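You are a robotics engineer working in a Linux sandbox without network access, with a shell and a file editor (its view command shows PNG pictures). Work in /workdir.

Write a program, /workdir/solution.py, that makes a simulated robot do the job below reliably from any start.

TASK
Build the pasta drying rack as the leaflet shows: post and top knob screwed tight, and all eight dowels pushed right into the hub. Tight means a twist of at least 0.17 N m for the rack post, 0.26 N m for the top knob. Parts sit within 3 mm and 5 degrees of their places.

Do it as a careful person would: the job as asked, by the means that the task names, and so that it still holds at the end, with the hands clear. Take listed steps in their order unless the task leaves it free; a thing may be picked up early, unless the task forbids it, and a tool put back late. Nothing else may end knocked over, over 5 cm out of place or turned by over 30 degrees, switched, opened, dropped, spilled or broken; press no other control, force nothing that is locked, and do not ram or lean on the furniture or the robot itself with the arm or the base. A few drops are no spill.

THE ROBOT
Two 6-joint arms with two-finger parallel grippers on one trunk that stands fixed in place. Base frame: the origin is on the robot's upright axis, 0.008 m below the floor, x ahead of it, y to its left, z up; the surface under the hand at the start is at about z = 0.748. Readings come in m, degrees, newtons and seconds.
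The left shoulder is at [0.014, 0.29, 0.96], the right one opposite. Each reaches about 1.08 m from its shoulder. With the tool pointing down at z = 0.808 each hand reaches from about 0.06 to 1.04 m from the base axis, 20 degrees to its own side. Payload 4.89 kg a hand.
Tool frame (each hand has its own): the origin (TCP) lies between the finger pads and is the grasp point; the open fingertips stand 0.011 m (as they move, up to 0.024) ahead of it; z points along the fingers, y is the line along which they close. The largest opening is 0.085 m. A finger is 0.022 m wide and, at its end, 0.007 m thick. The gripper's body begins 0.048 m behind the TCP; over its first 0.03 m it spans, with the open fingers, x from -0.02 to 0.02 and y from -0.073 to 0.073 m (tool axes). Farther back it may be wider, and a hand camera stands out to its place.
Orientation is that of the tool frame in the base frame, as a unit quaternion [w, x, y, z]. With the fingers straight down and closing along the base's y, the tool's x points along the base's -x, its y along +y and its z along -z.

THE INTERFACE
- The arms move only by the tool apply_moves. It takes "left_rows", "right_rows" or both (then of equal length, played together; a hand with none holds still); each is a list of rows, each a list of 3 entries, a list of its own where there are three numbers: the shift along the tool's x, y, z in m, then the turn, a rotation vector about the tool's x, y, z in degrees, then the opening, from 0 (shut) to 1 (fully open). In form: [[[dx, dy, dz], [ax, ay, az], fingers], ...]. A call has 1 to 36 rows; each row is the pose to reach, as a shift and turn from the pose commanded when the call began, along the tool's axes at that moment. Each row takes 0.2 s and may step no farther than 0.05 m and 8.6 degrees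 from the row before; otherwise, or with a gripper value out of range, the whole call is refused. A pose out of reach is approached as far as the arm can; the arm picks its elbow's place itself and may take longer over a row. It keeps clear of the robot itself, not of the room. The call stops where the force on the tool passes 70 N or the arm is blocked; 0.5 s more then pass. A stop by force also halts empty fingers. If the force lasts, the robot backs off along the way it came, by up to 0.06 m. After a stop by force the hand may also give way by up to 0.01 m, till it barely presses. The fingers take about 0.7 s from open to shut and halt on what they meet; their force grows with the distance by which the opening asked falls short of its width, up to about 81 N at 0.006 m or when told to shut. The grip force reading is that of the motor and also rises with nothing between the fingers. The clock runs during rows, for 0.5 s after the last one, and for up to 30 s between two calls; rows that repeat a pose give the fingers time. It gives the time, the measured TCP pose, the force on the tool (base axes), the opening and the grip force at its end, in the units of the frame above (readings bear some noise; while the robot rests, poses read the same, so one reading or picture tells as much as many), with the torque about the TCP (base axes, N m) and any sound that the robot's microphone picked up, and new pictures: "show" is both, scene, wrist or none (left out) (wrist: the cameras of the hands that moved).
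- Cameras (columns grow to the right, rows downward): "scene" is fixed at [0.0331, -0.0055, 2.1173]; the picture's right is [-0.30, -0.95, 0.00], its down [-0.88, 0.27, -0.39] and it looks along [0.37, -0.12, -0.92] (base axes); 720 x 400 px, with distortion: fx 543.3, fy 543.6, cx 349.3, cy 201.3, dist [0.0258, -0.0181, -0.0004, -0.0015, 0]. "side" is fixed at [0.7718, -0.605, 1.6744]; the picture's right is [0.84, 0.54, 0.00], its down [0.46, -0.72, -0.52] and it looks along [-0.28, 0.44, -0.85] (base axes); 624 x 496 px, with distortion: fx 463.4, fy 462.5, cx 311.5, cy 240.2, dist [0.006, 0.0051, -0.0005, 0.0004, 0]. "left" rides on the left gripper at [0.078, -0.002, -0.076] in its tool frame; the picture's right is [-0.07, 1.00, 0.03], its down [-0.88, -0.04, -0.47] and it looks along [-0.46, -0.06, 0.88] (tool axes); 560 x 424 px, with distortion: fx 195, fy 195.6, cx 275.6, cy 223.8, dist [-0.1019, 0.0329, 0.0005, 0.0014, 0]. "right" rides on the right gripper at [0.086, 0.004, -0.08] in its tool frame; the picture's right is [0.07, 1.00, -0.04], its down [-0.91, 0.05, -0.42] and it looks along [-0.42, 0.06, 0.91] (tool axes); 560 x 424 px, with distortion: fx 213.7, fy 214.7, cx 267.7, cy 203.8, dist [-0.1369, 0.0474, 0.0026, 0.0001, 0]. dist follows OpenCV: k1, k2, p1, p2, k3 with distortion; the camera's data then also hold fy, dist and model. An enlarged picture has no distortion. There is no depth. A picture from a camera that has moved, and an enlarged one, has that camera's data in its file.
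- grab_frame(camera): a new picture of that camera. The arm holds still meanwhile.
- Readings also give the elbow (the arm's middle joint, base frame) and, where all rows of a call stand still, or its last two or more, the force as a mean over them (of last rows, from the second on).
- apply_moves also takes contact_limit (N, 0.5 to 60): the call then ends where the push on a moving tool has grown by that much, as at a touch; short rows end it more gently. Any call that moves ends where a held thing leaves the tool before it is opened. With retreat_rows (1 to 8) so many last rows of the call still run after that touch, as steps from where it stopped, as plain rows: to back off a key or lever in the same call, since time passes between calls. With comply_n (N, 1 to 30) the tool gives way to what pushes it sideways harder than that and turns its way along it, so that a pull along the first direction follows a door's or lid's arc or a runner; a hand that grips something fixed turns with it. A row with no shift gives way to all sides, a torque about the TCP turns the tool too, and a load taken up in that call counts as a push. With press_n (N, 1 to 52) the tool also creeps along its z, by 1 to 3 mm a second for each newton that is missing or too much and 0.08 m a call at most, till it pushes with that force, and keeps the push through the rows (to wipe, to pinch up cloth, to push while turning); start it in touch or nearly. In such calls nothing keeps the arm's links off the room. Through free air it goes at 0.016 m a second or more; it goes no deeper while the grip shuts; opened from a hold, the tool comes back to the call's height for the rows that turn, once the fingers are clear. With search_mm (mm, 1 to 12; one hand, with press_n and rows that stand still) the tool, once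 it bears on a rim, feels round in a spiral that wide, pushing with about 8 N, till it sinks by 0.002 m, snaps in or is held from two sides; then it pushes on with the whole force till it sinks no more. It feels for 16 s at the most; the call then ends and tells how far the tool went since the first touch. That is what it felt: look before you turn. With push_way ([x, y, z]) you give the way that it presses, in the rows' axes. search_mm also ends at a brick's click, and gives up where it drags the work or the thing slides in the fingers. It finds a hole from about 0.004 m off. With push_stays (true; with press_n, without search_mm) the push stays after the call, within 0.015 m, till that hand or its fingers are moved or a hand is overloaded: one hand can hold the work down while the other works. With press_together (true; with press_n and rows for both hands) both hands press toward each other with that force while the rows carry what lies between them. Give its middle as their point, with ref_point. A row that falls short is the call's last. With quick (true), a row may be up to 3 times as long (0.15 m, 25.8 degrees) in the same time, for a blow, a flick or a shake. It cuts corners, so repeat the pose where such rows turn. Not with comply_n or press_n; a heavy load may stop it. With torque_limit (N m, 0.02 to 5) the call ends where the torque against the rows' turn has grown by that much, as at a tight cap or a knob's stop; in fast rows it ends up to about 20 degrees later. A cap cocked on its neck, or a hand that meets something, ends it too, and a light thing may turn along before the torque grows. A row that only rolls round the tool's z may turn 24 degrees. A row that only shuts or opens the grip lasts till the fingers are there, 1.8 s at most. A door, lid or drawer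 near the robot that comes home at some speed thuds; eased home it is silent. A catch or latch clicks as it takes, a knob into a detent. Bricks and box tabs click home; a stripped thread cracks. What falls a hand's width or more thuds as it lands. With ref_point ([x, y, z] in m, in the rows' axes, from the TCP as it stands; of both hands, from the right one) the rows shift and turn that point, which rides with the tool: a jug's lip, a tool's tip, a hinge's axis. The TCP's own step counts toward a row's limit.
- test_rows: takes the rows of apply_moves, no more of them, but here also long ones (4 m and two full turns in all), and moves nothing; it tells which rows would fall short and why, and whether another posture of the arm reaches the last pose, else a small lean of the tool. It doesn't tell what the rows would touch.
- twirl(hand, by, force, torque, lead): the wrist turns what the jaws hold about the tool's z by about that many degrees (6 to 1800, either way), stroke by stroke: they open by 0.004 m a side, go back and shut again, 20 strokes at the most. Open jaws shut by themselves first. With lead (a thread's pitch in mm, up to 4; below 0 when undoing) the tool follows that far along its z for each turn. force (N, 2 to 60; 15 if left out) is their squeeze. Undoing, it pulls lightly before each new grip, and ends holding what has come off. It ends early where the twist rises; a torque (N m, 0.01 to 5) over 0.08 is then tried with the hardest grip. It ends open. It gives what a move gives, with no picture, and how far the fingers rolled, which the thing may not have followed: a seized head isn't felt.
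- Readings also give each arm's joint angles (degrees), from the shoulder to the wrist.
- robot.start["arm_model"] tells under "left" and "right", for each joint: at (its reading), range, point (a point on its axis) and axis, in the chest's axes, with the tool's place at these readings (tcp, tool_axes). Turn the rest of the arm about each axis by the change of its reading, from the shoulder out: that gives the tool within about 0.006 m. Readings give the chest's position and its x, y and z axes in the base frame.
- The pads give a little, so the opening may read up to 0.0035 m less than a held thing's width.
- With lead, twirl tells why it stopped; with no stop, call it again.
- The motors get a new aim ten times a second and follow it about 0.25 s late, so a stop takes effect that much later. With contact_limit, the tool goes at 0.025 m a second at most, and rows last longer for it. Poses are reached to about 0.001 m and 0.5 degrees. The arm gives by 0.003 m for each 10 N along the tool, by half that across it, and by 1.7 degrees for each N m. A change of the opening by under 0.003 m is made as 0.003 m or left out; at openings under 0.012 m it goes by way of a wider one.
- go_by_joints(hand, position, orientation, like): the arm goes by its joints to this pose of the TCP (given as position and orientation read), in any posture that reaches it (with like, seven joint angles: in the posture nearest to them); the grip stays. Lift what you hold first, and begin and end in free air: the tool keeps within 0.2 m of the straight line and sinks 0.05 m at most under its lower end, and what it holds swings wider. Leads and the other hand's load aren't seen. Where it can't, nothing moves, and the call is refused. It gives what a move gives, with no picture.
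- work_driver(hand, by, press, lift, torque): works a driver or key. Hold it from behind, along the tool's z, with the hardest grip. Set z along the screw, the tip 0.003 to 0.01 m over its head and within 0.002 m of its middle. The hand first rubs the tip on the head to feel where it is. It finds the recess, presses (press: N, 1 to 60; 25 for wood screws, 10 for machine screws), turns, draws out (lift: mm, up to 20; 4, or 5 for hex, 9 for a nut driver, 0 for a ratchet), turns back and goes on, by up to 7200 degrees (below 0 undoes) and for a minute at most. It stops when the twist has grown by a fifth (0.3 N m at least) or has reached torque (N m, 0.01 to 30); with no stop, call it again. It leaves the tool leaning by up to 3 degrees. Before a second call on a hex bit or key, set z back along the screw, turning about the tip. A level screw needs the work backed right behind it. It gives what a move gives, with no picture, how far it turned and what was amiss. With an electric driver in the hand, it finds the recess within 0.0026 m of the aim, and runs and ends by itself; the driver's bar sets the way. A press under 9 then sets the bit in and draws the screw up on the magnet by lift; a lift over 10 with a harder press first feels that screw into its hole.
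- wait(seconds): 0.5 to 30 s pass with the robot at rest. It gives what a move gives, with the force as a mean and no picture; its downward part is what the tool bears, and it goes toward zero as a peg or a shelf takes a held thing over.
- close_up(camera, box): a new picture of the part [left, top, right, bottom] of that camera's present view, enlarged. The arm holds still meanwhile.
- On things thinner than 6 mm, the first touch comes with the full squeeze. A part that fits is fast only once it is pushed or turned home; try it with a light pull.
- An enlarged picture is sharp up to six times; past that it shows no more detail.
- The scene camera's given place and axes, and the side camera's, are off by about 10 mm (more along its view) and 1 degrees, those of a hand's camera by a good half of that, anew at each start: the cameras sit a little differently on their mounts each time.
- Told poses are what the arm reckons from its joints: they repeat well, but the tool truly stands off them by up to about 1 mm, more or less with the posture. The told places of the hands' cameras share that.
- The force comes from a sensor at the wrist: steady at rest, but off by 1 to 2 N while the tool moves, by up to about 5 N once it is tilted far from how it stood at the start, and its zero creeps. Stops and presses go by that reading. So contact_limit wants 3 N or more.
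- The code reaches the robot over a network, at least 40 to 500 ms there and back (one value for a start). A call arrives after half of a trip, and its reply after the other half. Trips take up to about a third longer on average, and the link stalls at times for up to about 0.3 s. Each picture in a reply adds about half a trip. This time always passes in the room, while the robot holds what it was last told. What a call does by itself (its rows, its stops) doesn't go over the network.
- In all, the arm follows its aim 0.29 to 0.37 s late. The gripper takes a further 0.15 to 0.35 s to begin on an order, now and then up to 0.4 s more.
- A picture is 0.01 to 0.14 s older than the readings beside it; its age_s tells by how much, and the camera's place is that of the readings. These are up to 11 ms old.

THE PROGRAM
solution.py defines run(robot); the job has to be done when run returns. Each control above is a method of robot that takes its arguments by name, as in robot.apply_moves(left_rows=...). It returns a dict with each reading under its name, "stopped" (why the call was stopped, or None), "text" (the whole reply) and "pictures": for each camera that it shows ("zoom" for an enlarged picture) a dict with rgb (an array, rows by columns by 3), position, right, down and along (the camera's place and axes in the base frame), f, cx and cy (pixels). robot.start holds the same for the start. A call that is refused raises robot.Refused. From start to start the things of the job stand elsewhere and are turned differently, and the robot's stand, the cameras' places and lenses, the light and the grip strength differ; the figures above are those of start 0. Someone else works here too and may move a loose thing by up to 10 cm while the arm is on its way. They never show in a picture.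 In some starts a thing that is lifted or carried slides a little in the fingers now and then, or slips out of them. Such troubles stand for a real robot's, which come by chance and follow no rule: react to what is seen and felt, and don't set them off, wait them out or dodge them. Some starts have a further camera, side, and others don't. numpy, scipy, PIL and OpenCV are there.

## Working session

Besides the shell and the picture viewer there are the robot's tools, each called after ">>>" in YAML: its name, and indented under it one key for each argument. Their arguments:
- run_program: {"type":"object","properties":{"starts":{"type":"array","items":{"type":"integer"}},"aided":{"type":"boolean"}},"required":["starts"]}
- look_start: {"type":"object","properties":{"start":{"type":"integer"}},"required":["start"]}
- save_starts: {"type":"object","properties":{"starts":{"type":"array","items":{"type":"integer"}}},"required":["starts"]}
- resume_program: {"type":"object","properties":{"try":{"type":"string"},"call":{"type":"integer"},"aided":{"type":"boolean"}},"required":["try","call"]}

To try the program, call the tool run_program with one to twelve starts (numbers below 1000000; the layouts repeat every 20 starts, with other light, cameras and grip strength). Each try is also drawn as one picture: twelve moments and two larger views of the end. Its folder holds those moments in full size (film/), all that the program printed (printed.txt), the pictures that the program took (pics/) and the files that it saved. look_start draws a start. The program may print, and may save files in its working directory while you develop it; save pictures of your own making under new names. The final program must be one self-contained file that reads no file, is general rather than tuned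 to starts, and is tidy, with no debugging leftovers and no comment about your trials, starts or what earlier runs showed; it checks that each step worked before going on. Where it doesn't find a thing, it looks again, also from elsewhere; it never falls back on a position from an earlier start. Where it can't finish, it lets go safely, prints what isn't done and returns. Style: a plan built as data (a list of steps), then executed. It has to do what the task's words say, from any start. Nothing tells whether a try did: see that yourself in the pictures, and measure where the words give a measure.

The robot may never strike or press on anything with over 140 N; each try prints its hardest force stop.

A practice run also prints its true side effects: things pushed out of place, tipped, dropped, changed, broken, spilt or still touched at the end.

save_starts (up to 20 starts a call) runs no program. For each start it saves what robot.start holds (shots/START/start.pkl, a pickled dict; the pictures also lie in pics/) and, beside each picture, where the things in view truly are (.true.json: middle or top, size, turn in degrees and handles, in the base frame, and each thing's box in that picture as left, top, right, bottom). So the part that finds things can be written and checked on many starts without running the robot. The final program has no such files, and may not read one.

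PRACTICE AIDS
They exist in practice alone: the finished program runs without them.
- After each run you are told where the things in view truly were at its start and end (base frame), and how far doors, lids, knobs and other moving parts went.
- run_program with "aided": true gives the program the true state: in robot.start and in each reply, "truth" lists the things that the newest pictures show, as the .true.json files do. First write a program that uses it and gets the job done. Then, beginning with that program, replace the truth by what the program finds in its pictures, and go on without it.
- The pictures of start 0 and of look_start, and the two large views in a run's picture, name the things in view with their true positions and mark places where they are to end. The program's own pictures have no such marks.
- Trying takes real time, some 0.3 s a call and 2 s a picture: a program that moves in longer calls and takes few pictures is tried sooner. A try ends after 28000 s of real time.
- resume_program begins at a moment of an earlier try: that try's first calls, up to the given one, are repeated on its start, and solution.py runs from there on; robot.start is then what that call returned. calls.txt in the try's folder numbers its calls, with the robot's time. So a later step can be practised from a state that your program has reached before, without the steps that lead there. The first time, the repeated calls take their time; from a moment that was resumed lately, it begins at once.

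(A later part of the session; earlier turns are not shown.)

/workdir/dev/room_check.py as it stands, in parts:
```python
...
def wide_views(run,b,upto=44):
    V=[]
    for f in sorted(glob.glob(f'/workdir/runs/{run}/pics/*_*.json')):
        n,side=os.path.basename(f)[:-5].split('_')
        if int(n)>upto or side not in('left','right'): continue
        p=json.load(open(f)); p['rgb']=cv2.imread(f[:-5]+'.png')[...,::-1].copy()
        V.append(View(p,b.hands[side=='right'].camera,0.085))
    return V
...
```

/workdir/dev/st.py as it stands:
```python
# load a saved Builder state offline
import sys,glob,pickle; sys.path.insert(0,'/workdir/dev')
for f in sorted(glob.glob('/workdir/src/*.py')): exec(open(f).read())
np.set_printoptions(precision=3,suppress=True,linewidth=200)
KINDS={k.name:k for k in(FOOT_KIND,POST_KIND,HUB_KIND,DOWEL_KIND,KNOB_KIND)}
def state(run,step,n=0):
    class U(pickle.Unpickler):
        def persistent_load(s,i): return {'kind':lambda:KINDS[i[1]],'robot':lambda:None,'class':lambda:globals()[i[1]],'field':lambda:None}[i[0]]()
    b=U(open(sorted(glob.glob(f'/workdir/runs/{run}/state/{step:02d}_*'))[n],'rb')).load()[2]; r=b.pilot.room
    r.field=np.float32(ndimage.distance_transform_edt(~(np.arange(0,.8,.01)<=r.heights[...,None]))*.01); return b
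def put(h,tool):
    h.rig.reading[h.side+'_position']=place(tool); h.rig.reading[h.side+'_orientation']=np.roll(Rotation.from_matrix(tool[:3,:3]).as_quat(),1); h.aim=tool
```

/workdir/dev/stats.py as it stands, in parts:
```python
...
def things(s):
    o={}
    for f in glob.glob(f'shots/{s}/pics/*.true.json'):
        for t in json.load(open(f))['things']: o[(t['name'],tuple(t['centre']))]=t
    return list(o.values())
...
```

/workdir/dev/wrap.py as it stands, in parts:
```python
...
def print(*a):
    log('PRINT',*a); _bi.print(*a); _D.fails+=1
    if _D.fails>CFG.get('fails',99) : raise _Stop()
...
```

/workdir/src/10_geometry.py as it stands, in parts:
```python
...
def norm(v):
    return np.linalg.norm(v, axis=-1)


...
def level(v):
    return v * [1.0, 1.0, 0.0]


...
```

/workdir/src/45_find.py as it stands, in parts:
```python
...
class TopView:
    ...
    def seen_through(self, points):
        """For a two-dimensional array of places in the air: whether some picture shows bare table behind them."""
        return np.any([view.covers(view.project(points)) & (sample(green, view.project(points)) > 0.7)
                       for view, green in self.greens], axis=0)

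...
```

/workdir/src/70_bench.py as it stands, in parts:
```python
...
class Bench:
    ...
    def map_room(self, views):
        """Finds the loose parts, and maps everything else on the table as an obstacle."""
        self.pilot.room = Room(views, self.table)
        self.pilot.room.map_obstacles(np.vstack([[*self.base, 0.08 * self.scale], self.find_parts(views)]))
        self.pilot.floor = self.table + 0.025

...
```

```bash
cd /workdir; cat src/75_rack.py
```

```text
# ---------------------------------------------------------------- the growing rack

@dataclass
class Stance:
    """A hand on something that turns about the rack's axis. It may swing tool from low to high degrees."""

    hand: Hand
    tilt: float
    tool: np.ndarray
    about: np.ndarray
    low: float
    high: float
    angle: float = 0.0

    def at(self, angle):
        return turned(self.tool, UP * angle, self.about)

    def recentre(self, point):
        self.tool, self.about = shifted(self.tool, point - self.about), point

    def swing_to(self, angle, rate=22, lead=0.0, **options):
        """Swings by rate degrees a row, sinking by lead each clockwise turn. Tells whether it was stopped."""
        rate = min(rate, 22 if abs(axis_of(self.tool)[2]) > 0.9999999 else 8)
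        angles = np.linspace(self.angle, angle, 2 + int(abs(angle - self.angle) / rate))[1:]
        stopped = self.hand.play([shifted(self.at(a), UP * lead * (a - self.angle) / 360) for a in angles], **options)
        if stopped:
            reached = bearing(self.hand.now[:3, 1]) - bearing(self.tool[:3, 1])
            angle = (self.angle + angle) / 2 + wrap(reached - (self.angle + angle) / 2)
        self.recentre(self.about + UP * lead * (angle - self.angle) / 360)
        self.angle = angle
        return bool(stopped)

    def let_go_to(self, width, angle):
        hand = self.hand
        if hand.opening < width + 0.01:
            hand.grip(width + 0.014)
        if norm(rotation_vector(inverse(hand.aim) @ self.at(self.angle))) > 1e-6:
            hand.glide(self.at(self.angle))
        self.swing_to(angle)

    def regrip(self, width, angle):
        """Lets go, swings to angle and grips again. Returns the wrench on the free hand there."""
        hand = self.hand
        self.let_go_to(width, angle)
        zero = (hand.wrench() + hand.weigh()) / 2
        hand.grip(0)
        if abs(hand.width - width) > 0.004:
            raise Setback("the part to be turned is not between the fingers")
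        return zero

    def twist(self, zero):
        """The torque with which the work resists a clockwise turn."""
        force, torque = self.hand.wrench() - zero
        return (torque + np.cross(place(self.hand.now) - self.about, force))[2]


class Rack(Bench):
    """Keeps track of what stands on the foot, and sets and screws parts on top of it."""

    def __init__(self, robot):
        super().__init__(robot)
        self.hub_yaw, self.filled = 0.0, set()
        self.turned_by = {POST_KIND: 0.0, KNOB_KIND: 0.0}

    def on_axis(self, height):
        return self.base + UP * height * self.scale

    def seat_of(self, kind):
        """Where a part sits in the finished rack."""
        height = {FOOT_KIND: 0, POST_KIND: FOOT_TOP, HUB_KIND: FOOT_TOP + POST_SHOULDER,
                  KNOB_KIND: FOOT_TOP + POST_SHOULDER + HUB_HEIGHT}[kind]
        return pose(self.on_axis(height), rotation(UP * self.hub_yaw * (kind is HUB_KIND)))

    def dowel_seat(self, hub, hole, out=0.0):
        """The pose of a dowel in one of the hub's holes, drawn back by out."""
        way = heading(45 * hole)
        bottom = (way * (HUB_FACE - HOLE_DEPTH) + UP * HOLE_HEIGHT) * self.scale
        return hub @ pose(bottom + way * out, axes_along(way, UP))

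    def note_fitted(self, kind):
        self.wanted[kind] -= 1
        self.outline_rack()

    def outline_rack(self, finished=False):
        """Tells the pilot what stands on the foot now, or what will stand there in the end."""
        balls = [np.empty((0, 4))]
        hub = self.along(self.seat_of(HUB_KIND), HOLE_HEIGHT)
        if finished or not self.wanted[POST_KIND]:
            top = self.along(self.seat_of(KNOB_KIND), 0 if self.wanted[KNOB_KIND] else 0.025)
            balls.append(balls_along(self.on_axis(0.04), top, 0.018, 12))
        if finished or not self.wanted[HUB_KIND]:
            balls.append([[*hub, 0.038 * self.scale]])
        for hole in np.arange(0, 8, 0.5) if finished else self.filled:
            way = heading(self.hub_yaw + 45 * hole) * self.scale
            balls.append(balls_along(hub + way * 0.05, hub + way * 0.17, 0.013, 7))
        self.pilot.rack = np.vstack(balls)

    def sight_rack(self, hand, kind, hiders=(), rise=0.0):
        """Measures a fitted part with this hand's camera, and takes the rack's axis from it."""
        guess = shifted(self.seat_of(kind), UP * rise)
        points = self.extent(kind, guess)
        view = hand.close_up(points[points[:, 2] > points[:, 2].max() - 0.07])
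        hiders = [*hiders, *((DOWEL, self.scaled(self.dowel_seat(self.seat_of(HUB_KIND), hole))) for hole in self.filled)]
        lean, spins = (1.0, (0, -15, 15)) if kind is HUB_KIND else (0.05, (0,))
        guesses = [guess @ nudge([0, 0, 0, 0, 0, spin]) for spin in spins]
        part, support = self.best_fit([view], kind, guesses, [0.005, 0.005, 0.002, lean, lean, 8], 0.012, 0.7,
                                      about=pose(self.along(guess, kind.length - 0.02)), hiders=hiders)
        if support < 0.55:
            raise Setback(f"the {kind.name} is not seen where the rack should stand")
        self.base = level(self.along(part, kind.length - 0.02)) + UP * self.table
        if kind is HUB_KIND:
            self.hub_yaw = bearing(part[:3, 0])
        self.outline_rack()
        return part

    # -- setting a part out where it can be taken from

    def bother(self, hand, places):
        """For each place on the table, how hard it will be to fetch a part from there once the dowels are in."""
        self.outline_rack(finished=True)
        tools = [pose(at + UP * 0.035, leaning(hand.outward(at), 10)) for at in places]
        strains = [self.pilot.strain(hand, [tool, shifted(tool, UP * 0.15)]) for tool in tools]
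        self.outline_rack()
        return strains + 2 * ramp(norm(places - self.base) - 0.17 * self.scale, 0.08, 0.02)

    def free_places(self, hand):
        """The free places that best suit the part in this hand, as (cost, place)."""
        room = self.pilot.room
        places = room.free_places[norm(level(room.free_places - place(hand.now))) < 0.5]
        others = np.array([at for spots in self.spots.values() for at, _ in spots] + [self.base])
        costs = self.bother(hand, places) + ramp(cdist(level(places), level(others)).min(axis=1), 0.17, 0.08)
        costs += 0.3 * norm(places - hand.arm.base) + 1.5 * norm(level(places - place(hand.now)))
        costs += 0.6 * ramp(room.beyond_edges(places).max(axis=-1), -0.18, -0.07)
        return [(costs[number], places[number]) for number in np.argsort(costs)[:16]]

    def holding_over(self, load, at, yaw, tilt, height):
        """The tool pose that has a carried part's middle at this height over a place."""
        return pose(at + UP * height, leaning(yaw, tilt)) @ pose(-self.along(load.in_hand, load.kind.length / 2))

    def set_out(self, find):
        """Stands a knob or a hub upright on a free place, and looks at it again."""
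        hand = self.take(find, self.grasp_by_middle(find))
        lean = np.degrees(np.arctan2(*-axis_of(hand.load.in_hand)[::2]))
        options, tilts = [], np.linspace(LEAST_TILT, MOST_TILT, 3) if find.upset else [lean]
        for (cost, at), yaw in itertools.product(self.free_places(hand), range(0, 360, 30)):
            tools = [self.holding_over(hand.load, at, yaw, tilt, height) for height in (0.02, 0.09) for tilt in tilts]
            cost += self.pilot.strain(hand, tools)
            if cost < np.inf:
                cost += 0.005 * self.pilot.leg_cost(hand, hand.angles, hand.arm.solve(tools[-1]))
                options.append((cost + 2 * self.clutter_under(self.pilot.room.top, tools[-1], hand.width), at, yaw))
        if not options:
            raise Setback(f"there is no free place for the {find.kind.name}")
        _, at, yaw = cheapest(options)
        self.stand_up(hand, functools.partial(self.holding_over, hand.load, at, yaw), lean)
        self.spots[find.kind] = [(at, 0)]
        return self.locate(find.kind, self.hands)

    def stand_up(self, hand, holding, lean):
        """Sets down a part that would be upright with the fingers at lean, tipping it from grip to grip if need be."""
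        def landing(lean):
            lands = next(lands for lands in (0, 90, -90, 180) if LEAST_TILT - 12 < wrap(lean - lands) < MOST_TILT + 12)
            return lands, np.clip(wrap(lean - lands), LEAST_TILT, MOST_TILT)

        load, (lands, tilt) = hand.load, landing(lean)
        clear = load.kind.radius + 0.02
        self.pilot.travel(hand, holding(tilt, 0.09))
        hand.feel(holding(tilt, 0.005), 0.004)
        while lands:
            height = self.along(hand.now @ load.in_hand, load.kind.length / 2)[2] - self.table + 0.001
            far, hand.load = LEAST_TILT if lands > 0 else MOST_TILT, None
            hand.grip(load.width + 0.009)
            hand.follow([holding(step, height) for step in np.linspace(tilt, far, 14)])
            hand.grip(0)
            hand.load, (lands, tilt) = load, landing(lands + far)
            hand.move(holding(far, clear), 0.01)
            hand.follow([holding(step, clear) for step in np.linspace(far, tilt, 16)])
            hand.feel(holding(tilt, 0.005), 0.003)
        self.let_go(hand)

    # -- setting a part on top

    @staticmethod
    def upright_over(in_hand, point, yaw):
        """The tool pose, coming from yaw, that holds a part upright with its lower end at point."""
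        spine = axis_of(in_hand)
        carried = pose(place(in_hand), axes_along(spine, np.cross([0, 1, 0], spine)))
        return pose(point, rotation(UP * yaw)) @ inverse(carried)

    def placing(self, kind, hand, in_hand):
        """The best way to bring a carried part over the rack, as (cost, yaw, tool pose to look from)."""
        tip = self.on_axis(FOOT_STUD if kind is POST_KIND else FOOT_TOP + POST_LENGTH)
        options = []
        for turn in range(-90, 91, 15):
            yaw = hand.outward(tip) + turn
            over = self.upright_over(in_hand, tip + UP * 0.025, yaw)
            seated = self.upright_over(in_hand, place(self.seat_of(kind)), yaw)
            for away in (180,) if kind is POST_KIND else (-90, 90):
                look = shifted(over, heading(yaw + away) * 0.075)
                cost = self.pilot.strain(hand, [look, over, seated, shifted(seated, UP * 0.05)])
                options.append((cost + 0.002 * abs(turn - 30 * (kind is KNOB_KIND)), yaw, look))
        return cheapest(options)

    def bring(self, kind):
        """Fetches a part for the top of the rack with the hand, and in the grip, that suit it best."""
        def onward(hand, in_hand):
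            cost = self.placing(kind, hand, in_hand)[0]
            if kind is KNOB_KIND and cost < np.inf:
                tool = self.upright_over(in_hand, self.on_axis(FOOT_TOP + POST_LENGTH), hand.outward(self.base))
                cost += 60 / (10 + np.ptp(self.pilot.sweep(hand, [tool], self.base)))
            return cost

        find = self.locate(kind, self.hands)
        for _ in range(3):
            grasp = None if find.upset else self.best_grasp(find, self.hands, onward)
            if grasp and (kind.rod or grasp.cost < TOO_AWKWARD):
                return self.take(find, grasp)
            find = self.set_out(find)
        raise Setback(f"the {kind.name} cannot be taken as it lies")

    def lower_on(self, hand, under, tip, sinks):
        """Lines the carried part up with the part under it, and lowers it until it rests sinks below that part's tip."""
        kind, sinks = hand.load.kind, sinks * self.scale
        for attempt in range(3):
            cost, yaw, look = self.placing(kind, hand, hand.load.in_hand)
            if cost > TOO_AWKWARD:
                raise Setback(f"the {kind.name} cannot be brought over the rack as it is held")
            if attempt:
                hand.move(look)
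            else:
                self.pilot.travel(hand, look)
            carried = self.sight_load(hand)
            top = self.along(self.sight_rack(hand, under, [(kind.shape, self.scaled(carried))]), tip)
            touching = self.upright_over(hand.load.in_hand, top, yaw)
            seated = place(touching)[2] - sinks
            hand.move(shifted(touching, UP * 0.02))
            hand.settle(shifted(touching, UP * 0.005))
            touched = hand.feel(shifted(touching, -UP * (sinks + 0.012)))
            if touched and place(hand.now)[2] > seated + 0.003:
                hand.play([hand.aim] * 2, press_n=9, search_mm=4, push_way=(-hand.aim[2, :3]).tolist())
                hand.aim = hand.now
            if touched and -0.005 < place(hand.now)[2] - seated < 0.003:
                return
            hand.move(shifted(hand.aim, UP * (place(touching)[2] + 0.025 - place(hand.aim)[2])), 0.005)
        raise Setback(f"the {kind.name} does not go onto the {under.name}")

    # -- turning things about the rack's axis

    def take_stance(self, stance, kind, rise=0.0):
        """Comes down with open fingers round a fitted part, after a look at it."""
        hand, expected = stance.hand, self.along(self.seat_of(kind), kind.length - 0.02) + UP * rise
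        hand.opening = FULL_OPENING
        self.pilot.travel(hand, shifted(stance.tool, UP * kind.headroom))
        part = self.sight_rack(hand, kind, rise=rise)
        stance.recentre(stance.about + self.along(part, kind.length - 0.02) - expected)
        hand.opening = kind.waist * self.scale + 0.016
        hand.settle(stance.tool, 0.012)

    def turning_stance(self, kind, holding):
        """The stance that turns a part in the fewest strokes. holding(yaw, tilt) gives the tool pose on the part."""
        options = []
        for hand, tilt in itertools.product(self.hands, TOP_TILTS):
            tool = holding(hand.outward(self.base), tilt)
            if self.pilot.strain(hand, [tool, shifted(tool, UP * kind.headroom)]) < np.inf:
                about = level(self.base) + UP * place(tool)[2]
                stance = Stance(hand, tilt, tool, about, *self.pilot.sweep(hand, [tool], about))
                stroke = min(stance.high - stance.low, 300) * (2 if tilt == 0 else 1)
                if stroke >= 40:
                    options.append((3 * tilt + 100 * norm(place(hand.now) - about) - stroke, stance))
        if not options:
            raise Setback(f"neither hand can turn the {kind.name}")
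        return cheapest(options)[1]

    def screw_down(self, stance, thread):
        """Turns clockwise until the thread resists: in whole strokes at first, in short steps near its end."""
        kind, width = thread.kind, thread.kind.waist * self.scale
        zero, give_up = None, max(self.turned_by[kind], thread.free_turn) + 1300
        while self.turned_by[kind] < give_up:
            if zero is None or stance.angle <= stance.low:
                zero = stance.regrip(width, stance.high)
            turn = min(max(thread.free_turn - self.turned_by[kind], 20), stance.angle - stance.low)
            if stance.swing_to(stance.angle - turn, lead=THREAD_PITCH * self.scale):
                raise Setback(f"the hand was stopped while turning the {kind.name}")
            self.turned_by[kind] += turn
            if stance.twist(zero) > SNUG:
                stance.hand.weigh()
                if stance.twist(zero) > 0.7 * SNUG:
                    return
        raise Setback(f"the {kind.name}'s thread does not come to an end")

    def tighten(self, stance, thread, press):
        """Twists in small steps, pressing down so that the foot stays put. Returns the torque that was held."""
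        hand, width = stance.hand, thread.kind.waist * self.scale
        zero = stance.regrip(width, stance.angle)
        torques, yielded = [0.0, 0.0], 0.0
        while np.mean(torques[-2:]) < thread.aimed and yielded < 13 and len(torques) < 18 and stance.angle > stance.low:
            step = np.clip((thread.aimed * 1.1 - torques[-1]) * thread.windup, 1, 5)
            stance.angle -= step
            hand.follow([shifted(stance.at(stance.angle), -UP * press * ARM_GIVE)] * 3)
            torques.append(stance.twist(zero))
            yielded += max(step, 2.5) * (torques[-1] > FOOT_GRIP)
        hand.glide(stance.at(stance.angle), 0.003)
        hand.grip(width + 0.014)
        return np.convolve(torques, [0.5, 0.5]).max()

    def hold_foot(self, hand):
        """Presses shut fingers on the foot, if there is room. Returns the pose to leave by, or None."""
        options = []
        for aside, tilt, roll in itertools.product(range(-60, 61, 20), (30, 40, 48), (-160, -140, 140, 160, 180)):
            yaw = hand.outward(self.base) + aside
            tip = self.on_axis(FOOT_TOP + 0.008) - heading(yaw) * 0.062 * self.scale
            tool = pose(tip, leaning(yaw, tilt) @ rotation(UP * roll)) @ pose(-UP * fingertip_reach(0))
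            poses = [tool, shifted(tool, UP * 0.02), shifted(tool, UP * 0.06 - heading(yaw) * 0.08)]
            options.append((self.pilot.strain(hand, poses, self.rig.other(hand).angles) + 0.005 * tilt, *poses))
        cost, tool, above, outside = cheapest(options)
        if cost > 4:
            return None
        hand.opening = 0
        self.pilot.travel(hand, outside)
        if not hand.feel(above, 0.005, 8) and hand.feel(shifted(tool, -UP * 0.015), 0.003):
            if place(hand.now)[2] < place(tool)[2] + 0.008:
                hand.glide(shifted(hand.aim, -UP * 22 * ARM_GIVE), 0.003)
        return outside

    def tighten_with_help(self, stance, thread):
        helper = self.rig.other(stance.hand)
        outside = self.hold_foot(helper)
        torque = self.tighten(stance, thread, 30 if outside is None else 8)
        if outside is not None:
            helper.glide(shifted(helper.aim, UP * 0.03), 0.005)
            helper.move(outside)
            self.rest(helper)
        return torque

    def screw_tight(self, thread, holding):
        """Screws a part that stands on its thread down and tight. holding(part, yaw, tilt) gives the tool pose."""
        kind = thread.kind
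        proud = max(thread.free_turn + 200 - self.turned_by[kind], 0) / 360 * THREAD_PITCH * self.scale
        stance = self.turning_stance(kind, functools.partial(holding, shifted(self.seat_of(kind), UP * proud)))
        self.rest(self.rig.other(stance.hand))
        self.take_stance(stance, kind, proud)
        for press, margin in ((20, 1.8), (None, 1.5), (30, 1.4), (None, 1.3), (14, 1.15)):
            self.screw_down(stance, thread)
            stance.let_go_to(kind.waist * self.scale, min(max(20, stance.low + 50), stance.high))
            torque = self.tighten(stance, thread, press) if press else self.tighten_with_help(stance, thread)
            if torque > margin * thread.needed:
                self.let_go(stance.hand, kind.headroom)
                return
        raise Setback(f"the {kind.name} does not come tight")
```

```bash
cd /workdir; cat src/80_dowels.py src/90_plan.py; cat dev/wrap.py
```

```text
# ---------------------------------------------------------------- the dowels

@dataclass
class Team:
    """One hand holds the hub while the other pushes dowels along way.

    offset leads from a place as the holder's camera sees it to the same place as the pusher's does.
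    """

    holder: Stance
    pusher: Hand
    way: np.ndarray
    offset: np.ndarray = None


@dataclass
class Push:
    """What was felt in a push: how far it went, the force at which the dowel slid, and whether it hit bottom."""

    gone: float = 0.0
    sliding: float = 0.0
    home: bool = False


class Doweller(Rack):
    """Pushes dowels into the hub with both hands."""

    def __init__(self, robot):
        super().__init__(robot)
        self.team = None
        self.started = None
        self.friction = 0.0

    def choose_dowel(self):
        """The pusher and the spot to take the next dowel from. Those that the rack will overhang come first."""
        options = []
        for (number, (point, yaw)), hand in itertools.product(enumerate(self.spots[DOWEL_KIND]), self.hands):
            find = Find(DOWEL_KIND, self.lying_poses(DOWEL_KIND, point + UP, point, yaw, DOWEL_KIND.lies)[0])
            cost = 0.1 * self.best_grasp(find, [hand], lambda *_: 0).cost + 10 * norm(point - self.base)
            cost += 8 * ramp(hand.flank * (self.base[1] - point[1]), 0, 0.15)
            options.append((cost + 3 * bool(self.team and self.team.pusher is not hand), hand, number))
        if not options or cheapest(options)[0] == np.inf:
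            raise Setback("no loose dowel is in view and in reach")
        return cheapest(options)[1:]

    def facing_seat(self, way, out):
        """The pose of a dowel that is pushed into the hub along way, drawn back by out."""
        return self.dowel_seat(pose(place(self.seat_of(HUB_KIND)), rotation(UP * bearing(-way))), 0, out)

    def plan_team(self, pusher):
        """Finds a way to push such that the other hand can hold the collar with its fingers in line with it."""
        holder, hub = self.rig.other(pusher), self.seat_of(HUB_KIND)
        options = []
        for turn, side, tilt in itertools.product(range(-70, 71, 10), (-90, 90), TOP_TILTS):
            yaw = pusher.outward(self.base) + turn
            hold = self.hold_on(HUB_KIND, hub, yaw + side, tilt)
            cost = self.pilot.strain(holder, [hold, shifted(hold, UP * HUB_KIND.headroom)])
            if cost < np.inf:
                near, far = (self.hold_on(DOWEL_KIND, self.facing_seat(heading(yaw), out), 0, DOWEL_KIND.tilts[0])
                             for out in (0, 0.05))
                cost += self.pilot.strain(pusher, [near, far, shifted(far, UP * 0.05)], holder.arm.solve(hold))
                cost += 0.008 * tilt + 0.001 * abs(turn) + 0.002 * abs(wrap(yaw + side - holder.outward(self.base)))
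                options.append((cost, yaw, hold, tilt))
        teams = []
        for cost, yaw, hold, tilt in sorted(options, key=lambda option: option[0])[:12]:
            stance = Stance(holder, tilt, hold, place(hub), *self.pilot.sweep(holder, [hold], self.base))
            if cost < TOO_AWKWARD and stance.high - stance.low >= 30:
                teams.append((cost + 30 / min(stance.high - stance.low, 120), Team(stance, pusher, heading(yaw))))
        if not teams:
            raise Setback("the hands cannot both reach the hub")
        return cheapest(teams)[1]

    def form_team(self, pusher):
        """Puts the other hand on the hub's collar, and lets both cameras agree on where the hub is."""
        if self.team and self.team.pusher is pusher:
            return
        self.release_hub()
        team = self.plan_team(pusher)
        holder = team.holder.hand
        self.rest(pusher)
        self.take_stance(team.holder, HUB_KIND)
        holder.grip(0)
        if abs(holder.width - HUB_KIND.waist * self.scale) > 0.004:
            raise Setback("the fingers did not close on the hub")
        pusher.opening = FULL_OPENING
        tool = self.hold_on(DOWEL_KIND, self.facing_seat(team.way, 0.035), 0, DOWEL_KIND.tilts[0])
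        self.pilot.travel(pusher, shifted(tool, UP * 0.045))
        seen = self.sight_rack(pusher, HUB_KIND, gripper_hiders(holder.now, holder.width))
        team.offset = self.along(seen, HOLE_HEIGHT) - self.along(self.sight_rack(holder, HUB_KIND), HOLE_HEIGHT)
        if norm(team.offset) > 0.005:
            raise Setback("the two cameras disagree about the hub")
        self.team = team

    def release_hub(self):
        if self.team:
            team, self.team = self.team, None
            self.let_go(team.holder.hand, HUB_KIND.headroom)

    def present(self, holes):
        """Turns the hub until the nearest of these holes faces the pusher. Returns that hole."""
        stance = self.team.holder

        def missing(hole):
            return wrap(bearing(-self.team.way) - self.hub_yaw - 45 * hole)

        def within_sweep(angle):
            return np.clip(angle, stance.low, stance.high)

        def carry_to(angle):
            before = stance.angle
            stopped = abs(angle - before) > 0.3 and stance.swing_to(angle, 8, torque_limit=0.6)
            self.hub_yaw += stance.angle - before
            if stopped:
                raise Setback("the hub does not turn freely")

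        self.rest(self.team.pusher)
        hole = min(holes, key=lambda hole: abs(missing(hole)))
        for _ in range(10):
            if abs(stance.angle + missing(hole)) > 5:
                carry_to(within_sweep(stance.angle + missing(hole) + within_sweep(-missing(hole))))
                stance.regrip(HUB_KIND.waist * self.scale, within_sweep(-missing(hole)))
                continue
            carry_to(stance.angle + missing(hole))
            self.sight_rack(stance.hand, HUB_KIND)
            if abs(missing(hole)) < 2:
                return hole
        raise Setback("the hub does not follow the fingers")

    @staticmethod
    def carrying_to(seat, in_hand):
        """The tool pose that holds a dowel at seat."""
        return seat @ inverse(pose(place(in_hand), axes_along(axis_of(in_hand), -UP)))

    def pushing_strain(self, hand, in_hand):
        tools = [self.carrying_to(self.facing_seat(self.team.way, out), in_hand) for out in (0, 0.06)]
        return self.pilot.strain(hand, tools + [shifted(tools[1], UP * 0.04)], self.team.holder.hand.angles)

    def sight_dowel(self, hub, at):
        """The pose of the carried dowel, which should be at the given pose, as both hands' cameras see it."""
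        holder, offset = self.team.holder.hand, self.team.offset
        witness = holder.close_up([self.along(at, -0.015) - offset, self.along(at, 0.08) - offset])
        witness.told = shifted(witness.told, offset)
        return self.sight_load(self.team.pusher, [witness], [(HUB, self.scaled(hub))])

    def line_up(self, hub, hole):
        """Brings the carried dowel in line with a hole, a little way off."""
        hand = self.team.pusher
        ready = self.dowel_seat(hub, hole, HOLE_DEPTH * self.scale + 0.02)
        for _ in range(4):
            if self.pushing_strain(hand, hand.load.in_hand) > TOO_AWKWARD:
                break
            hand.move(self.carrying_to(ready, hand.load.in_hand), 0.015)
            error = inverse(ready) @ self.sight_dowel(hub, ready)
            if norm(place(error)) < 0.003 and norm(axis_of(error)[:2]) < 0.03:
                return
        raise Setback("the dowel cannot be lined up with its hole")

    def push(self, way, travel, entry=0.0, sliding=0.0):
        """Pushes along way until the dowel stalls after about travel, while the holder keeps the hub where it is.

        It gives up if the dowel sticks before it has gone as far as entry.
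        """
        hands = hand, holder = self.team.pusher, self.team.holder.hand
        zero = hand.weigh()[0]
        hub = self.along(self.seat_of(HUB_KIND), HOLE_HEIGHT)
        aims, starts = (hand.aim, holder.aim), (hand.now, holder.now)
        bending = np.cross(hub - place(hand.now), way) * WRIST_GIVE
        push, brace, shift = Push(sliding=sliding), holder.aim, np.zeros(3)
        drift = force = stiff = 0.0
        while not push.home and force < (16 if push.gone < entry else MOST_PUSH) and push.gone < travel + 0.004:
            closing = 0.005 if 8 < force < 24 and push.gone > entry else 0.003 if force < 50 else 0.002
            shift = shift + way * (closing * (1 - 0.45 * stiff) - drift)
            brace = shifted(starts[1] @ inverse(holder.now) @ brace, -way * 0.45 * stiff * closing)
            goal = shifted(turned(aims[0], bending * force, place(aims[0])), shift)
            if self.rig.play({hand: [goal] * 3, holder: [brace] * 3}):
                break
            felt = hand.wrench()[0] - zero
            advance, drift = ((apply(one.now @ inverse(start), hub) - hub) @ way for one, start in zip(hands, starts))
            before, push.gone, force = push.gone, advance - drift, -felt @ way
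            stiff = np.clip(1 - (push.gone - before) / closing, 0, 1) * (force > 3)
            if stiff < 0.6 and push.gone < travel - 0.001:
                push.sliding = max(push.sliding, force)
            push.home = push.gone > travel - 0.002 and stiff > 0.7 and force > min(push.sliding + 9, MOST_PUSH - 2)
            across = felt + way * force
            shift = shift + unit(across) * np.clip(norm(across) - 1, 0, 4) * 0.7 * ARM_GIVE
        eased = shifted(aims[0], shift + way * (push.gone - shift @ way)), aims[1]
        self.rig.play({one: line(one.aim, goal, fewest=4) for one, goal in zip(hands, eased)})
        return push

    def insert_dowel(self):
        """Fetches a dowel and pushes it into the next hole, as far as the grip on it allows."""
        hand, spot = self.choose_dowel()
        self.form_team(hand)
        free = [hole for hole in range(8) if hole not in self.filled]
        crosswise = [hole for hole in free if all((hole - other) % 2 == 0 for other in self.filled)]
        hole = self.present(crosswise or free)
        find = self.locate(DOWEL_KIND, [hand], spot)
        load = self.take(find, self.best_grasp(find, [hand], self.pushing_strain)).load
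        depth = HOLE_DEPTH * self.scale
        outside = self.dowel_seat(self.seat_of(HUB_KIND), hole, depth + 0.04)
        self.pilot.travel(hand, shifted(self.carrying_to(outside, load.in_hand), UP * 0.04))
        for up, aside in ((0, 0), (0.001, 0), (-0.001, 0), (0, 0.001), (0, -0.001)):
            hub = shifted(self.sight_rack(self.team.holder.hand, HUB_KIND), self.team.offset)
            self.line_up(hub, hole)
            seat = self.dowel_seat(hub, hole)
            hand.settle(self.carrying_to(seat @ nudge([up, aside, depth + 0.004, 0, DOWEL_DROOP, 0]), load.in_hand), 0.008)
            travel = place(inverse(seat) @ hand.now @ load.in_hand)[2]
            self.started, load.engaged = hole, True
            push = self.push(-axis_of(seat), travel, travel - depth + 0.0045)
            proud = place(inverse(seat) @ self.sight_dowel(hub, seat))[2]
            if proud < depth - 0.0045:
                self.friction = push.sliding if proud < 0.003 else 0.0
                self.filled.add(hole)
                if push.home and proud < 0.002:
                    self.finish_dowel()
                self.let_go(hand, 0.05)
                return
            hand.glide(shifted(hand.aim, axis_of(seat) * 0.015), 0.004)
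            self.started, load.engaged = None, False
        raise Setback("the dowel does not find its hole")

    def press_dowel(self):
        """Pushes the dowel that was started, on its outer end, with shut fingers."""
        hole = self.started
        self.filled.add(hole)
        self.outline_rack()
        self.form_team(self.team.pusher if self.team else self.hands[0])
        hand, holder = self.team.pusher, self.team.holder.hand
        if heading(self.hub_yaw + 45 * hole) @ self.team.way > -0.997:
            self.present([hole])
        hub = self.sight_rack(holder, HUB_KIND)
        guess = self.dowel_seat(hub, hole, 0.006)
        view = holder.close_up(self.extent(DOWEL_KIND, guess))
        dowel, support = self.best_fit([view], DOWEL_KIND, [guess], [0.001, 0.001, 0.004, 2, 2, 0.01], 0.008,
                                       about=guess, hiders=[(HUB, self.scaled(hub))] + gripper_hiders(hand.now, hand.width))
        if support < 0.5:
            self.started = None
            self.filled.remove(hole)
            raise Setback("the dowel did not stay in its hole")
        way, gap = -axis_of(dowel), HOLE_DEPTH * self.scale + 0.002
        end = place(self.dowel_seat(hub, hole)) - way * (DOWEL_LENGTH * self.scale + gap) + self.team.offset
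        options = []
        for tilt, below in ((0, 0.008), (12, 0.002), (25, 0.002)):
            tool = pose(end - UP * below, leaning(bearing(way), tilt)) @ pose([0.011, 0, -fingertip_reach(0)])
            options.append((self.pilot.strain(hand, [tool, shifted(tool, UP * 0.05)], holder.angles) + 0.03 * tilt, tool))
        tool = cheapest(options)[1]
        hand.opening = 0
        self.pilot.travel(hand, shifted(tool, UP * 0.05))
        hand.settle(tool, 0.01)
        push = self.push(way, gap + (place(tool) - place(hand.now)) @ way, sliding=self.friction)
        hand.move(shifted(hand.aim, -way * 0.015))
        self.draw_back(hand, 0.05)
        if not push.home:
            raise Setback("the dowel does not go home")
        self.finish_dowel()

    def finish_dowel(self):
        self.started = None
        self.note_fitted(DOWEL_KIND)


# ---------------------------------------------------------------- the steps of the leaflet

@dataclass(frozen=True)
class Thread:
    """A screwed joint: degrees that it surely turns freely, torques needed and aimed at, degrees for each N m."""

    kind: Kind
    free_turn: float
    needed: float
    aimed: float
    windup: float


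POST_THREAD = Thread(POST_KIND, free_turn=1150, needed=0.17, aimed=0.42, windup=8)
KNOB_THREAD = Thread(KNOB_KIND, free_turn=1700, needed=0.26, aimed=0.65, windup=25)


class Builder(Doweller):
    """Each step checks its own result and raises Setback if it has to be tried again."""

    def survey(self):
        views = self.overview()
        self.find_foot(views)
        self.map_room(views)
        for hand in self.hands:
            if not hand.camera.calibrated:
                views += self.calibrate(hand)
        self.map_room(views)

    def move_knob_aside(self):
        if not self.spots[KNOB_KIND]:
            raise Setback("no loose knob is in view")
        point = level(self.spots[KNOB_KIND][0][0]) + UP * self.table
        if min(self.bother(hand, point[None])[0] for hand in self.hands) > 0.9:
            self.set_out(self.locate(KNOB_KIND, self.hands))

    def set_post(self):
        hand = self.bring(POST_KIND)
        self.lower_on(hand, FOOT_KIND, FOOT_STUD, 0.0055)
        hand.load = None
        self.note_fitted(POST_KIND)
        hand.grip(hand.width + 0.03)
        hand.play(line(hand.aim, hand.aim @ pose(-UP * 0.08), 0.02))

    def screw_post(self):
        def holding(post, yaw, tilt):
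            return pinch(self.along(post, POST_SHOULDER - 0.003), 0.011, yaw, tilt, POST_KIND.waist * self.scale)

        self.screw_tight(POST_THREAD, holding)

    def set_hub(self):
        hand = self.bring(HUB_KIND)
        self.lower_on(hand, POST_KIND, POST_LENGTH, POST_LENGTH - POST_SHOULDER)
        self.hub_yaw = bearing((hand.now @ hand.load.in_hand)[:3, 0])
        self.note_fitted(HUB_KIND)
        self.let_go(hand, HUB_KIND.headroom)

    def fit_dowel(self):
        if self.started is None:
            self.insert_dowel()
        if self.started is not None:
            self.press_dowel()

    def set_knob(self):
        """Sets the knob on the post's stud, turns it, and pulls lightly to feel that the thread has caught."""
        hand = self.bring(KNOB_KIND)
        self.lower_on(hand, HUB_KIND, POST_LENGTH - POST_SHOULDER, 0.0015)
        about = place(hand.now @ hand.load.in_hand)
        stance = Stance(hand, 0, shifted(hand.aim, -UP * 0.001), about, *self.pilot.sweep(hand, [hand.aim], about))
        stance.swing_to(max(stance.low, -170), 8, THREAD_PITCH * self.scale)
        hand.glide(shifted(hand.aim, UP * 0.001))
        zero = hand.weigh()[0]
        hand.glide(shifted(hand.aim, UP * 0.003), 0.001)
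        pull = (zero - hand.weigh()[0])[2]
        hand.glide(shifted(hand.aim, -UP * 0.003), 0.001)
        if pull < 2:
            raise Setback("the knob has not caught the thread")
        self.turned_by[KNOB_KIND] = -stance.angle
        self.note_fitted(KNOB_KIND)
        self.let_go(hand, KNOB_KIND.headroom)

    def screw_knob(self):
        self.screw_tight(KNOB_THREAD, functools.partial(self.hold_on, KNOB_KIND))

    def clear_hands(self):
        self.rest(*self.hands)

    def free_hands(self):
        """Lets go of the rack, and puts a part that is still carried back on the table."""
        self.team = None
        for hand in sorted(self.hands, key=lambda hand: not hand.load):
            if hand.load and not hand.load.engaged and not hand.feel(self.raised(hand, 0.06), 0.004, 8):
                self.put_down(hand, hand.load.source)
            elif norm(place(hand.now) - place(hand.rest)) > 0.02:
                self.let_go(hand, POST_KIND.headroom)
            self.rest(hand)

    def recover(self):
        self.free_hands()
        if all(hand.camera.calibrated for hand in self.hands):
            views = self.overview()
            self.find_foot(views)
            self.outline_rack()
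            self.find_parts(views)


# ---------------------------------------------------------------- the plan

PLAN = [
    ("find the parts", Builder.survey),
    ("put the top knob where the dowels will not overhang it", Builder.move_knob_aside),
    ("stand the post on the foot's stud", Builder.set_post),
    ("screw the post tight", Builder.screw_post),
    ("slide the hub onto the post", Builder.set_hub),
    *[(f"push dowel {number} into the hub", Builder.fit_dowel) for number in range(1, 9)],
    ("let go of the hub", Builder.release_hub),
    ("start the top knob on its thread", Builder.set_knob),
    ("screw the top knob tight", Builder.screw_knob),
    ("take the hands away", Builder.clear_hands),
]
ATTEMPTS = 6


def succeeds(robot, name, *actions):
    try:
        for action in actions:
            action()
    except (Setback, robot.Refused) as trouble:
        print(f"Trying to {name}: {trouble}")
        return False
    return True


def run(robot):
    builder = Builder(robot)
    for number, (name, step) in enumerate(PLAN):
        action = functools.partial(step, builder)
        tries = [[action]] + [[builder.recover, action]] * (ATTEMPTS - 1)
        if not any(succeeds(robot, name, *actions) for actions in tries):
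            any(succeeds(robot, "let go", builder.free_hands) for _ in range(3))
            print("Not done: " + "; ".join(name for name, _ in PLAN[number:]))
            return
    print("The rack is built.")


# ======== development wrapper (not part of the final program)
import pickle as _pk, time as _tm, traceback as _tb, os as _os, builtins as _bi, sys as _sys
np.set_printoptions(precision=3,suppress=True,linewidth=200)
class _D: n=0; fit=0; f=None; t0=_tm.time(); clock=0; truth=[]; b=None; fails=0
def log(*a):
    _D.f=_D.f or open('log.txt','w'); _bi.print(f'[{_D.n} {_D.clock:.0f}s]',*a,file=_D.f,flush=True)
def print(*a):
    log('PRINT',*a); _bi.print(*a); _D.fails+=1
    if _D.fails>CFG.get('fails',99) : raise _Stop()
class _Stop(Exception): pass
class _Proxy:
    def __init__(s,r): s._r=r; s.start=r.start; s.Refused=r.Refused
    def __getattr__(s,name):
        def call(**k):
            r=getattr(s._r,name)(**k); _D.n+=1; _D.clock=r.get('clock',_D.clock)
            if r.get('truth'): _D.truth=r['truth']
            if name=='apply_moves':
                extra=[l[:150] for l in r['text'].split('\n') if l and not l.startswith(('left_','right_','chest','clock','left joints','right joints'))]
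                if extra: log('  note',extra)
                who=[f.name for f in _tb.extract_stack()]
                for h in('left','right'):
                    if h+'_rows' in k and set(who)&set(CFG.get('trace',())): log('   ',who[-4],h[0],len(k[h+'_rows']),r[h+'_position'],'Z',(Rotation.from_quat(np.roll(r[h+'_orientation'],-1)).as_matrix()[:2,2]*57.3).round(1),'F',r[h+'_ft_force'],'T',r[h+'_ft_torque'],'w',r[h+'_grip_width'],r[h+'_gripper_force'])
            return r
        return call
_fit=fit
def fit(sights,spread,reach):
    x,sup=_fit(sights,spread,reach); _D.last=(sights,x,sup)
    who=[f.name for f in _tb.extract_stack() if f.name in('calibrate','locate','take','sight_rack','sight_load','press_dowel')][-1:]
    key=(id(sights[0].view),id(sights[0].shape)); 
    if key!=getattr(_D,'key',None): _D.key=key; _D.best=-1; _D.fit+=1
    if sup>_D.best:
        _D.best=sup; q=sights[0]; im=q.view.rgb.copy(); ok=(np.abs(q.misfit(x))<1+0.0003*q.density)&(q.trust>0.3)
        for p,o in zip(q.pixels_at(x),ok): cv2.circle(im,tuple(np.rint(p*16).astype(int).tolist()),16,(0,255,255) if o else (255,0,0),-1,cv2.LINE_AA,4)
        cv2.putText(im,'%.2f'%sup,(3,32),0,.5,(255,255,0)); _os.makedirs('fits',exist_ok=True); cv2.imwrite(f'fits/{_D.n:03d}_{"".join(who)}.jpg',im[...,::-1])
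    return x,sup
_NAMES={'foot':'marble foot','post':'rack post','hub':'rack hub','dowel':'drying dowel','knob':'top knob'}
def _err(b,kind,part):
    c=b.along(part,(0.032 if kind.name=='foot' else kind.length)/2); T=[t for t in _D.truth if t['name']==_NAMES[kind.name]]
    s=f'{kind.name} at {(c*1000).round().astype(int)} ax {axis_of(part)} sup {_D.best:.2f}'
    if T: t=min(T,key=lambda t:norm(c-t['centre'])); s+=f" err {((c-t['centre'])*1000).round(1)} true yaw {t['yaw']} tilt {t['tilt']}"
    return s
def _hook(cls,name,after):
    if not hasattr(cls,name): return
    f=getattr(cls,name)
    def g(*a,**k):
        r=f(*a,**k); after(r,*a,**k); return r
    setattr(cls,name,g)
_hook(Bench,'locate',lambda r,b,kind,*a,**k:log('locate',_err(b,kind,r.part),len(r.views)))
_hook(Bench,'take',lambda r,b,*a,**k:log('fetched',r.side,'w',r.width,'in_hand',place(r.load.in_hand)*1000,axis_of(r.load.in_hand)))
_hook(Bench,'calibrate',lambda r,b,h:log('calibrated',h.side,place(h.camera.correction)*1000,'s %.4f'%b.scale,_err(b,FOOT_KIND,pose(b.base))))
_hook(Bench,'find_parts',lambda r,b,v:log('spots',{k.name:[tuple((p[:2]*1000).round().astype(int).tolist()) for p,*_ in s] for k,s in b.spots.items()}))
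_hook(Bench,'map_room',lambda r,b,v:cv2.imwrite('room.png',(b.pilot.room.heights.clip(0,1)**.5*255).astype(np.uint8)[::-1,::-1]))
_hook(Builder,'sight_rack',lambda r,b,h,kind,*a,**k:log('rack',h.side,_err(b,kind,r),'yaw %.1f'%b.hub_yaw))
_hook(Builder,'sight_load',lambda r,b,h,*a,**k:log('load',_err(b,h.load.kind,r),'in_hand',place(h.load.in_hand)*1000,axis_of(h.load.in_hand)))
_hook(Builder,'take_stance',lambda r,b,s,*a,**k:log('stance',s.hand.side,'tilt',s.tilt,s.low,s.high))
_hook(Builder,'screw_down',lambda r,b,s,t:log('screw_down turned',b.turned_by[t.kind]))
_hook(Builder,'tighten',lambda r,*a,**k:log('tighten',r))
_hook(Stance,'twist',lambda r,s,z:log('   twist %.2f at %.1f'%(r,s.angle),(s.hand.wrench()-z)[0].round(1)))
def _team(r,b,*a):
    if b.team is not getattr(_D,'team',None): _D.team=b.team; log('team way %.0f'%bearing(b.team.way),'offset',b.team.offset*1000)
_hook(Builder,'form_team',_team)
_hook(Builder,'push',lambda r,b,w,t,*a,**k:log('pushed %.1f of %.1f sliding %.0f home %s'%(r.gone*1000,t*1000,r.sliding,r.home)))
def _route(r,p,h,e):
    c=max(p.crowding(h,np.linspace(a,b,30)).max() for a,b in zip(r,r[1:]))
    if c>0.6: log('  route',h.side,len(r),'crowding %.2f'%c,'ends',p.crowding(h,[r[0],r[-1]]))
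_hook(Pilot,'route',_route)
def _grasps(r,b,find,*a):
    if find.top: log('grasp cost %.2f'%r[0],r[1].side,'z',axis_of(r[3]).round(2))
_hook(Bench,'best_grasp',_grasps); _hook(Bench,'grasp_by_middle',_grasps)
_hook(Builder,'hold_foot',lambda r,b,h:log('hold_foot',r is not None,axis_of(h.now),h.wrench()[0]))
_KINDS={k.name:k for k in(FOOT_KIND,POST_KIND,HUB_KIND,DOWEL_KIND,KNOB_KIND)}
class _P(_pk.Pickler):
    def persistent_id(s,o):
        if isinstance(o,Kind): return ('kind',o.name)
        if isinstance(o,_Proxy): return ('robot',0)
        if isinstance(o,type) and globals().get(o.__name__) is o: return ('class',o.__name__)
        if isinstance(o,View) or isinstance(o,np.ndarray) and (o.size>1e6 or o.shape==(424,560)): return ('field',0)
def _state(robot,b):
    T=robot.grab_frame(camera='side' if 'side' in robot.start['pictures'] else 'scene').get('truth') or []; _D.n+=1
    g=lambda n:[t for t in T if t['name']==n]; s=' '.join(f"{n[-4:]} {(np.array(t['centre'])*1000).round().astype(int)} y{t['yaw']:.0f} t{t['tilt']}" for n in('marble foot','rack post','rack hub','top knob') for t in g(n))
    log('TRUE',s)
    for h in g('rack hub'):
        D=[(np.array(t['centre'])-h['centre']) for t in g('drying dowel')]
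        log('DOWELS',sorted((round((bearing(d)-h['yaw'])/45)%8,round(float(norm(level(d))-.096*b.scale)*1000,1),round(float(d[2]+.008*b.scale)*1000,1)) for d in D if norm(d)<.13 and h['centre'][2]>.9))
_run=run
def run(robot):
    global PLAN,Builder
    px=_Proxy(robot); B=Builder; first=0
    if CFG.get('state'):
        class U(_pk.Unpickler):
            def persistent_load(s,i): return {'kind':lambda:_KINDS[i[1]],'robot':lambda:px,'class':lambda:globals()[i[1]],'field':lambda:None}[i[0]]()
        first,_D.n,b=U(open(CFG['state'],'rb')).load(); r=b.pilot.room
        r.field=np.float32(ndimage.distance_transform_edt(~(np.arange(0,.8,.01)<=r.heights[...,None]))*.01); Builder=lambda r:b
    def stepper(i,name,f):
        def g(b,*a):
            _D.b=b; log('== STEP',i,name,'real %.0f'%(_tm.time()-_D.t0))
            if i>2 and _D.truth: _state(robot,b)
            if i: _os.makedirs('state',exist_ok=True); _P(open(f'state/{i:02d}_{_D.n}.pkl','wb')).dump((i,_D.n,b))
            if i>=CFG.get('stop',99): raise _Stop()
            return f(b,*a)
        return g
    PLAN=[(p[0],stepper(i,*p[:2]),*p[2:]) for i,p in enumerate(PLAN)][first:]
    try:
        if 'experiment' in globals(): experiment(b if CFG.get('state') else B(px),px)
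        else: _run(px)
    except _Stop: pass
    except Exception: log(_tb.format_exc()); _bi.print('CRASH')
    log('END real %.0f'%(_tm.time()-_D.t0))
```

```bash
cd /workdir/dev; cat > t2.py <<'E'
from room_check import *
for run in sys.argv[1:]:
    b=state(run,1); s=int(run.split('start')[1]); views=wide_views(run,b)
    b.map_room(views); r=b.pilot.room
    os.chdir('/workdir'); T=[t for t in things(s%20) if t['name'] not in('marble foot','rack post','rack hub','top knob','drying dowel')]; os.chdir('dev')
    print(run)
    for cells,h in r.things:
        g=r.ground[cells]; c=g.mean(0)
        near=[t['name'] for t in T if norm(level(g-np.array(t['centre']))).min()<0.03]
        print('  ',c[:2].round(2),cells.sum(),h,near,[int((~r.top.seen_through((g+UP*z)[None])).sum()) for z in (0.02,.04,.06,.08,.1,.12,.14,.16,.175,.19,.22,.25)])
E
python3 t2.py 023_start110 023_start105 023_start107 023_start116 023_start113 022_start100 022_start101 022_start102 022_start103; ls ../runs | tail -30
```

```text
023_start110
   [ 0.66 -0.31] 68 0.29 ['tumbler'] [3, 0, 0, 0, 0, 0, 0, 0, 1, 5, 9, 4]
   [1.01 0.22] 1255 0.29 [] [1177, 1194, 1201, 1211, 1209, 1205, 1214, 1219, 1221, 1224, 1226, 1235]
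   [ 1.15 -0.26] 210 0.29 [] [98, 131, 158, 185, 196, 201, 202, 204, 207, 210, 210, 210]
   [ 1.11 -0.46] 43 0.29 [] [23, 25, 19, 13, 20, 38, 43, 43, 43, 43, 43, 43]
023_start105
   [ 0.8  -0.23] 38 0.29 ['chilli oil bottle'] [23, 23, 23, 21, 5, 0, 0, 3, 11, 13, 13, 18]
   [ 0.89 -0.11] 43 0.29 [] [14, 20, 13, 1, 0, 4, 17, 22, 29, 35, 43, 43]
   [0.95 0.24] 899 0.29 ['leaflet'] [849, 866, 870, 873, 866, 868, 871, 877, 883, 888, 899, 899]
023_start107
   [ 0.76 -0.28] 69 0.16 ['pink salt rock'] [48, 46, 42, 36, 28, 16, 7, 0, 0, 0, 1, 11]
   [0.93 0.41] 1110 0.29 [] [1049, 1062, 1068, 1079, 1084, 1086, 1079, 1078, 1081, 1087, 1104, 1110]
023_start116
   [0.44 0.57] 35 0.29 ['chilli oil bottle'] [34, 35, 33, 30, 30, 27, 25, 20, 19, 16, 16, 14]
   [0.95 0.41] 1209 0.29 ['leaflet'] [1019, 1052, 1083, 1109, 1127, 1148, 1163, 1169, 1176, 1182, 1194, 1207]
   [ 0.93 -0.4 ] 77 0.16 [] [0, 0, 0, 0, 0, 0, 11, 29, 37, 52, 77, 77]
023_start113
   [1.1  0.29] 1022 0.29 [] [964, 974, 988, 994, 999, 1009, 1011, 1013, 1017, 1019, 1022, 1022]
   [ 1.14 -0.07] 71 0.29 [] [36, 34, 29, 21, 17, 30, 42, 59, 68, 71, 71, 71]
022_start100
   [ 0.6 -0.7] 69 0.29 ['tumbler'] [30, 34, 38, 40, 43, 46, 50, 55, 60, 62, 69, 69]
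   [ 0.74 -0.61] 62 0.29 ['balsamic bottle'] [20, 24, 17, 0, 5, 16, 18, 23, 28, 35, 53, 62]
   [ 0.79 -0.73] 8 0.29 [] [5, 8, 8, 8, 8, 8, 8, 8, 8, 8, 8, 8]
   [0.9  0.04] 851 0.29 [] [848, 843, 842, 833, 824, 820, 827, 841, 846, 847, 847, 849]
022_start101
   [ 0.9  -0.32] 145 0.29 ['spray bottle'] [72, 71, 70, 66, 60, 60, 62, 77, 85, 108, 138, 144]
   [0.98 0.1 ] 1233 0.29 [] [1009, 1064, 1103, 1131, 1150, 1165, 1182, 1181, 1186, 1195, 1208, 1226]
   [ 1.03 -0.39] 6 0.29 [] [0, 0, 4, 6, 6, 6, 6, 6, 6, 6, 6, 6]
   [ 1.08 -0.27] 4 0.29 [] [4, 4, 4, 4, 4, 4, 4, 4, 4, 4, 4, 4]
014_start0
015_start0
018_start100
018_start101
018_start102
018_start103
019_start100
020_start100
021_start100
021_start101
022_start100
022_start101
023_start102
023_start103
023_start104
023_start105
023_start107
023_start110
023_start113
023_start116
024_start110
025_start102
025_start103
025_start104
025_start107
025_start116
026_start103
026_start104
026_start110
027_start103Traceback (most recent call last):
  File "/workdir/dev/t2.py", line 3, in <module>
    b=state(run,1); s=int(run.split('start')[1]); views=wide_views(run,b)
  File "/workdir/dev/st.py", line 9, in state
    b=U(open(sorted(glob.glob(f'/workdir/runs/{run}/state/{step:02d}_*'))[n],'rb')).load()[2]; r=b.pilot.room
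             ~~~~~~~~~~~~~~~~~~~~~~~~~~~~~~~~~~~~~~~~~~~~~~~~~~~~~~~~~~~~^^^
IndexError: list index out of range
```

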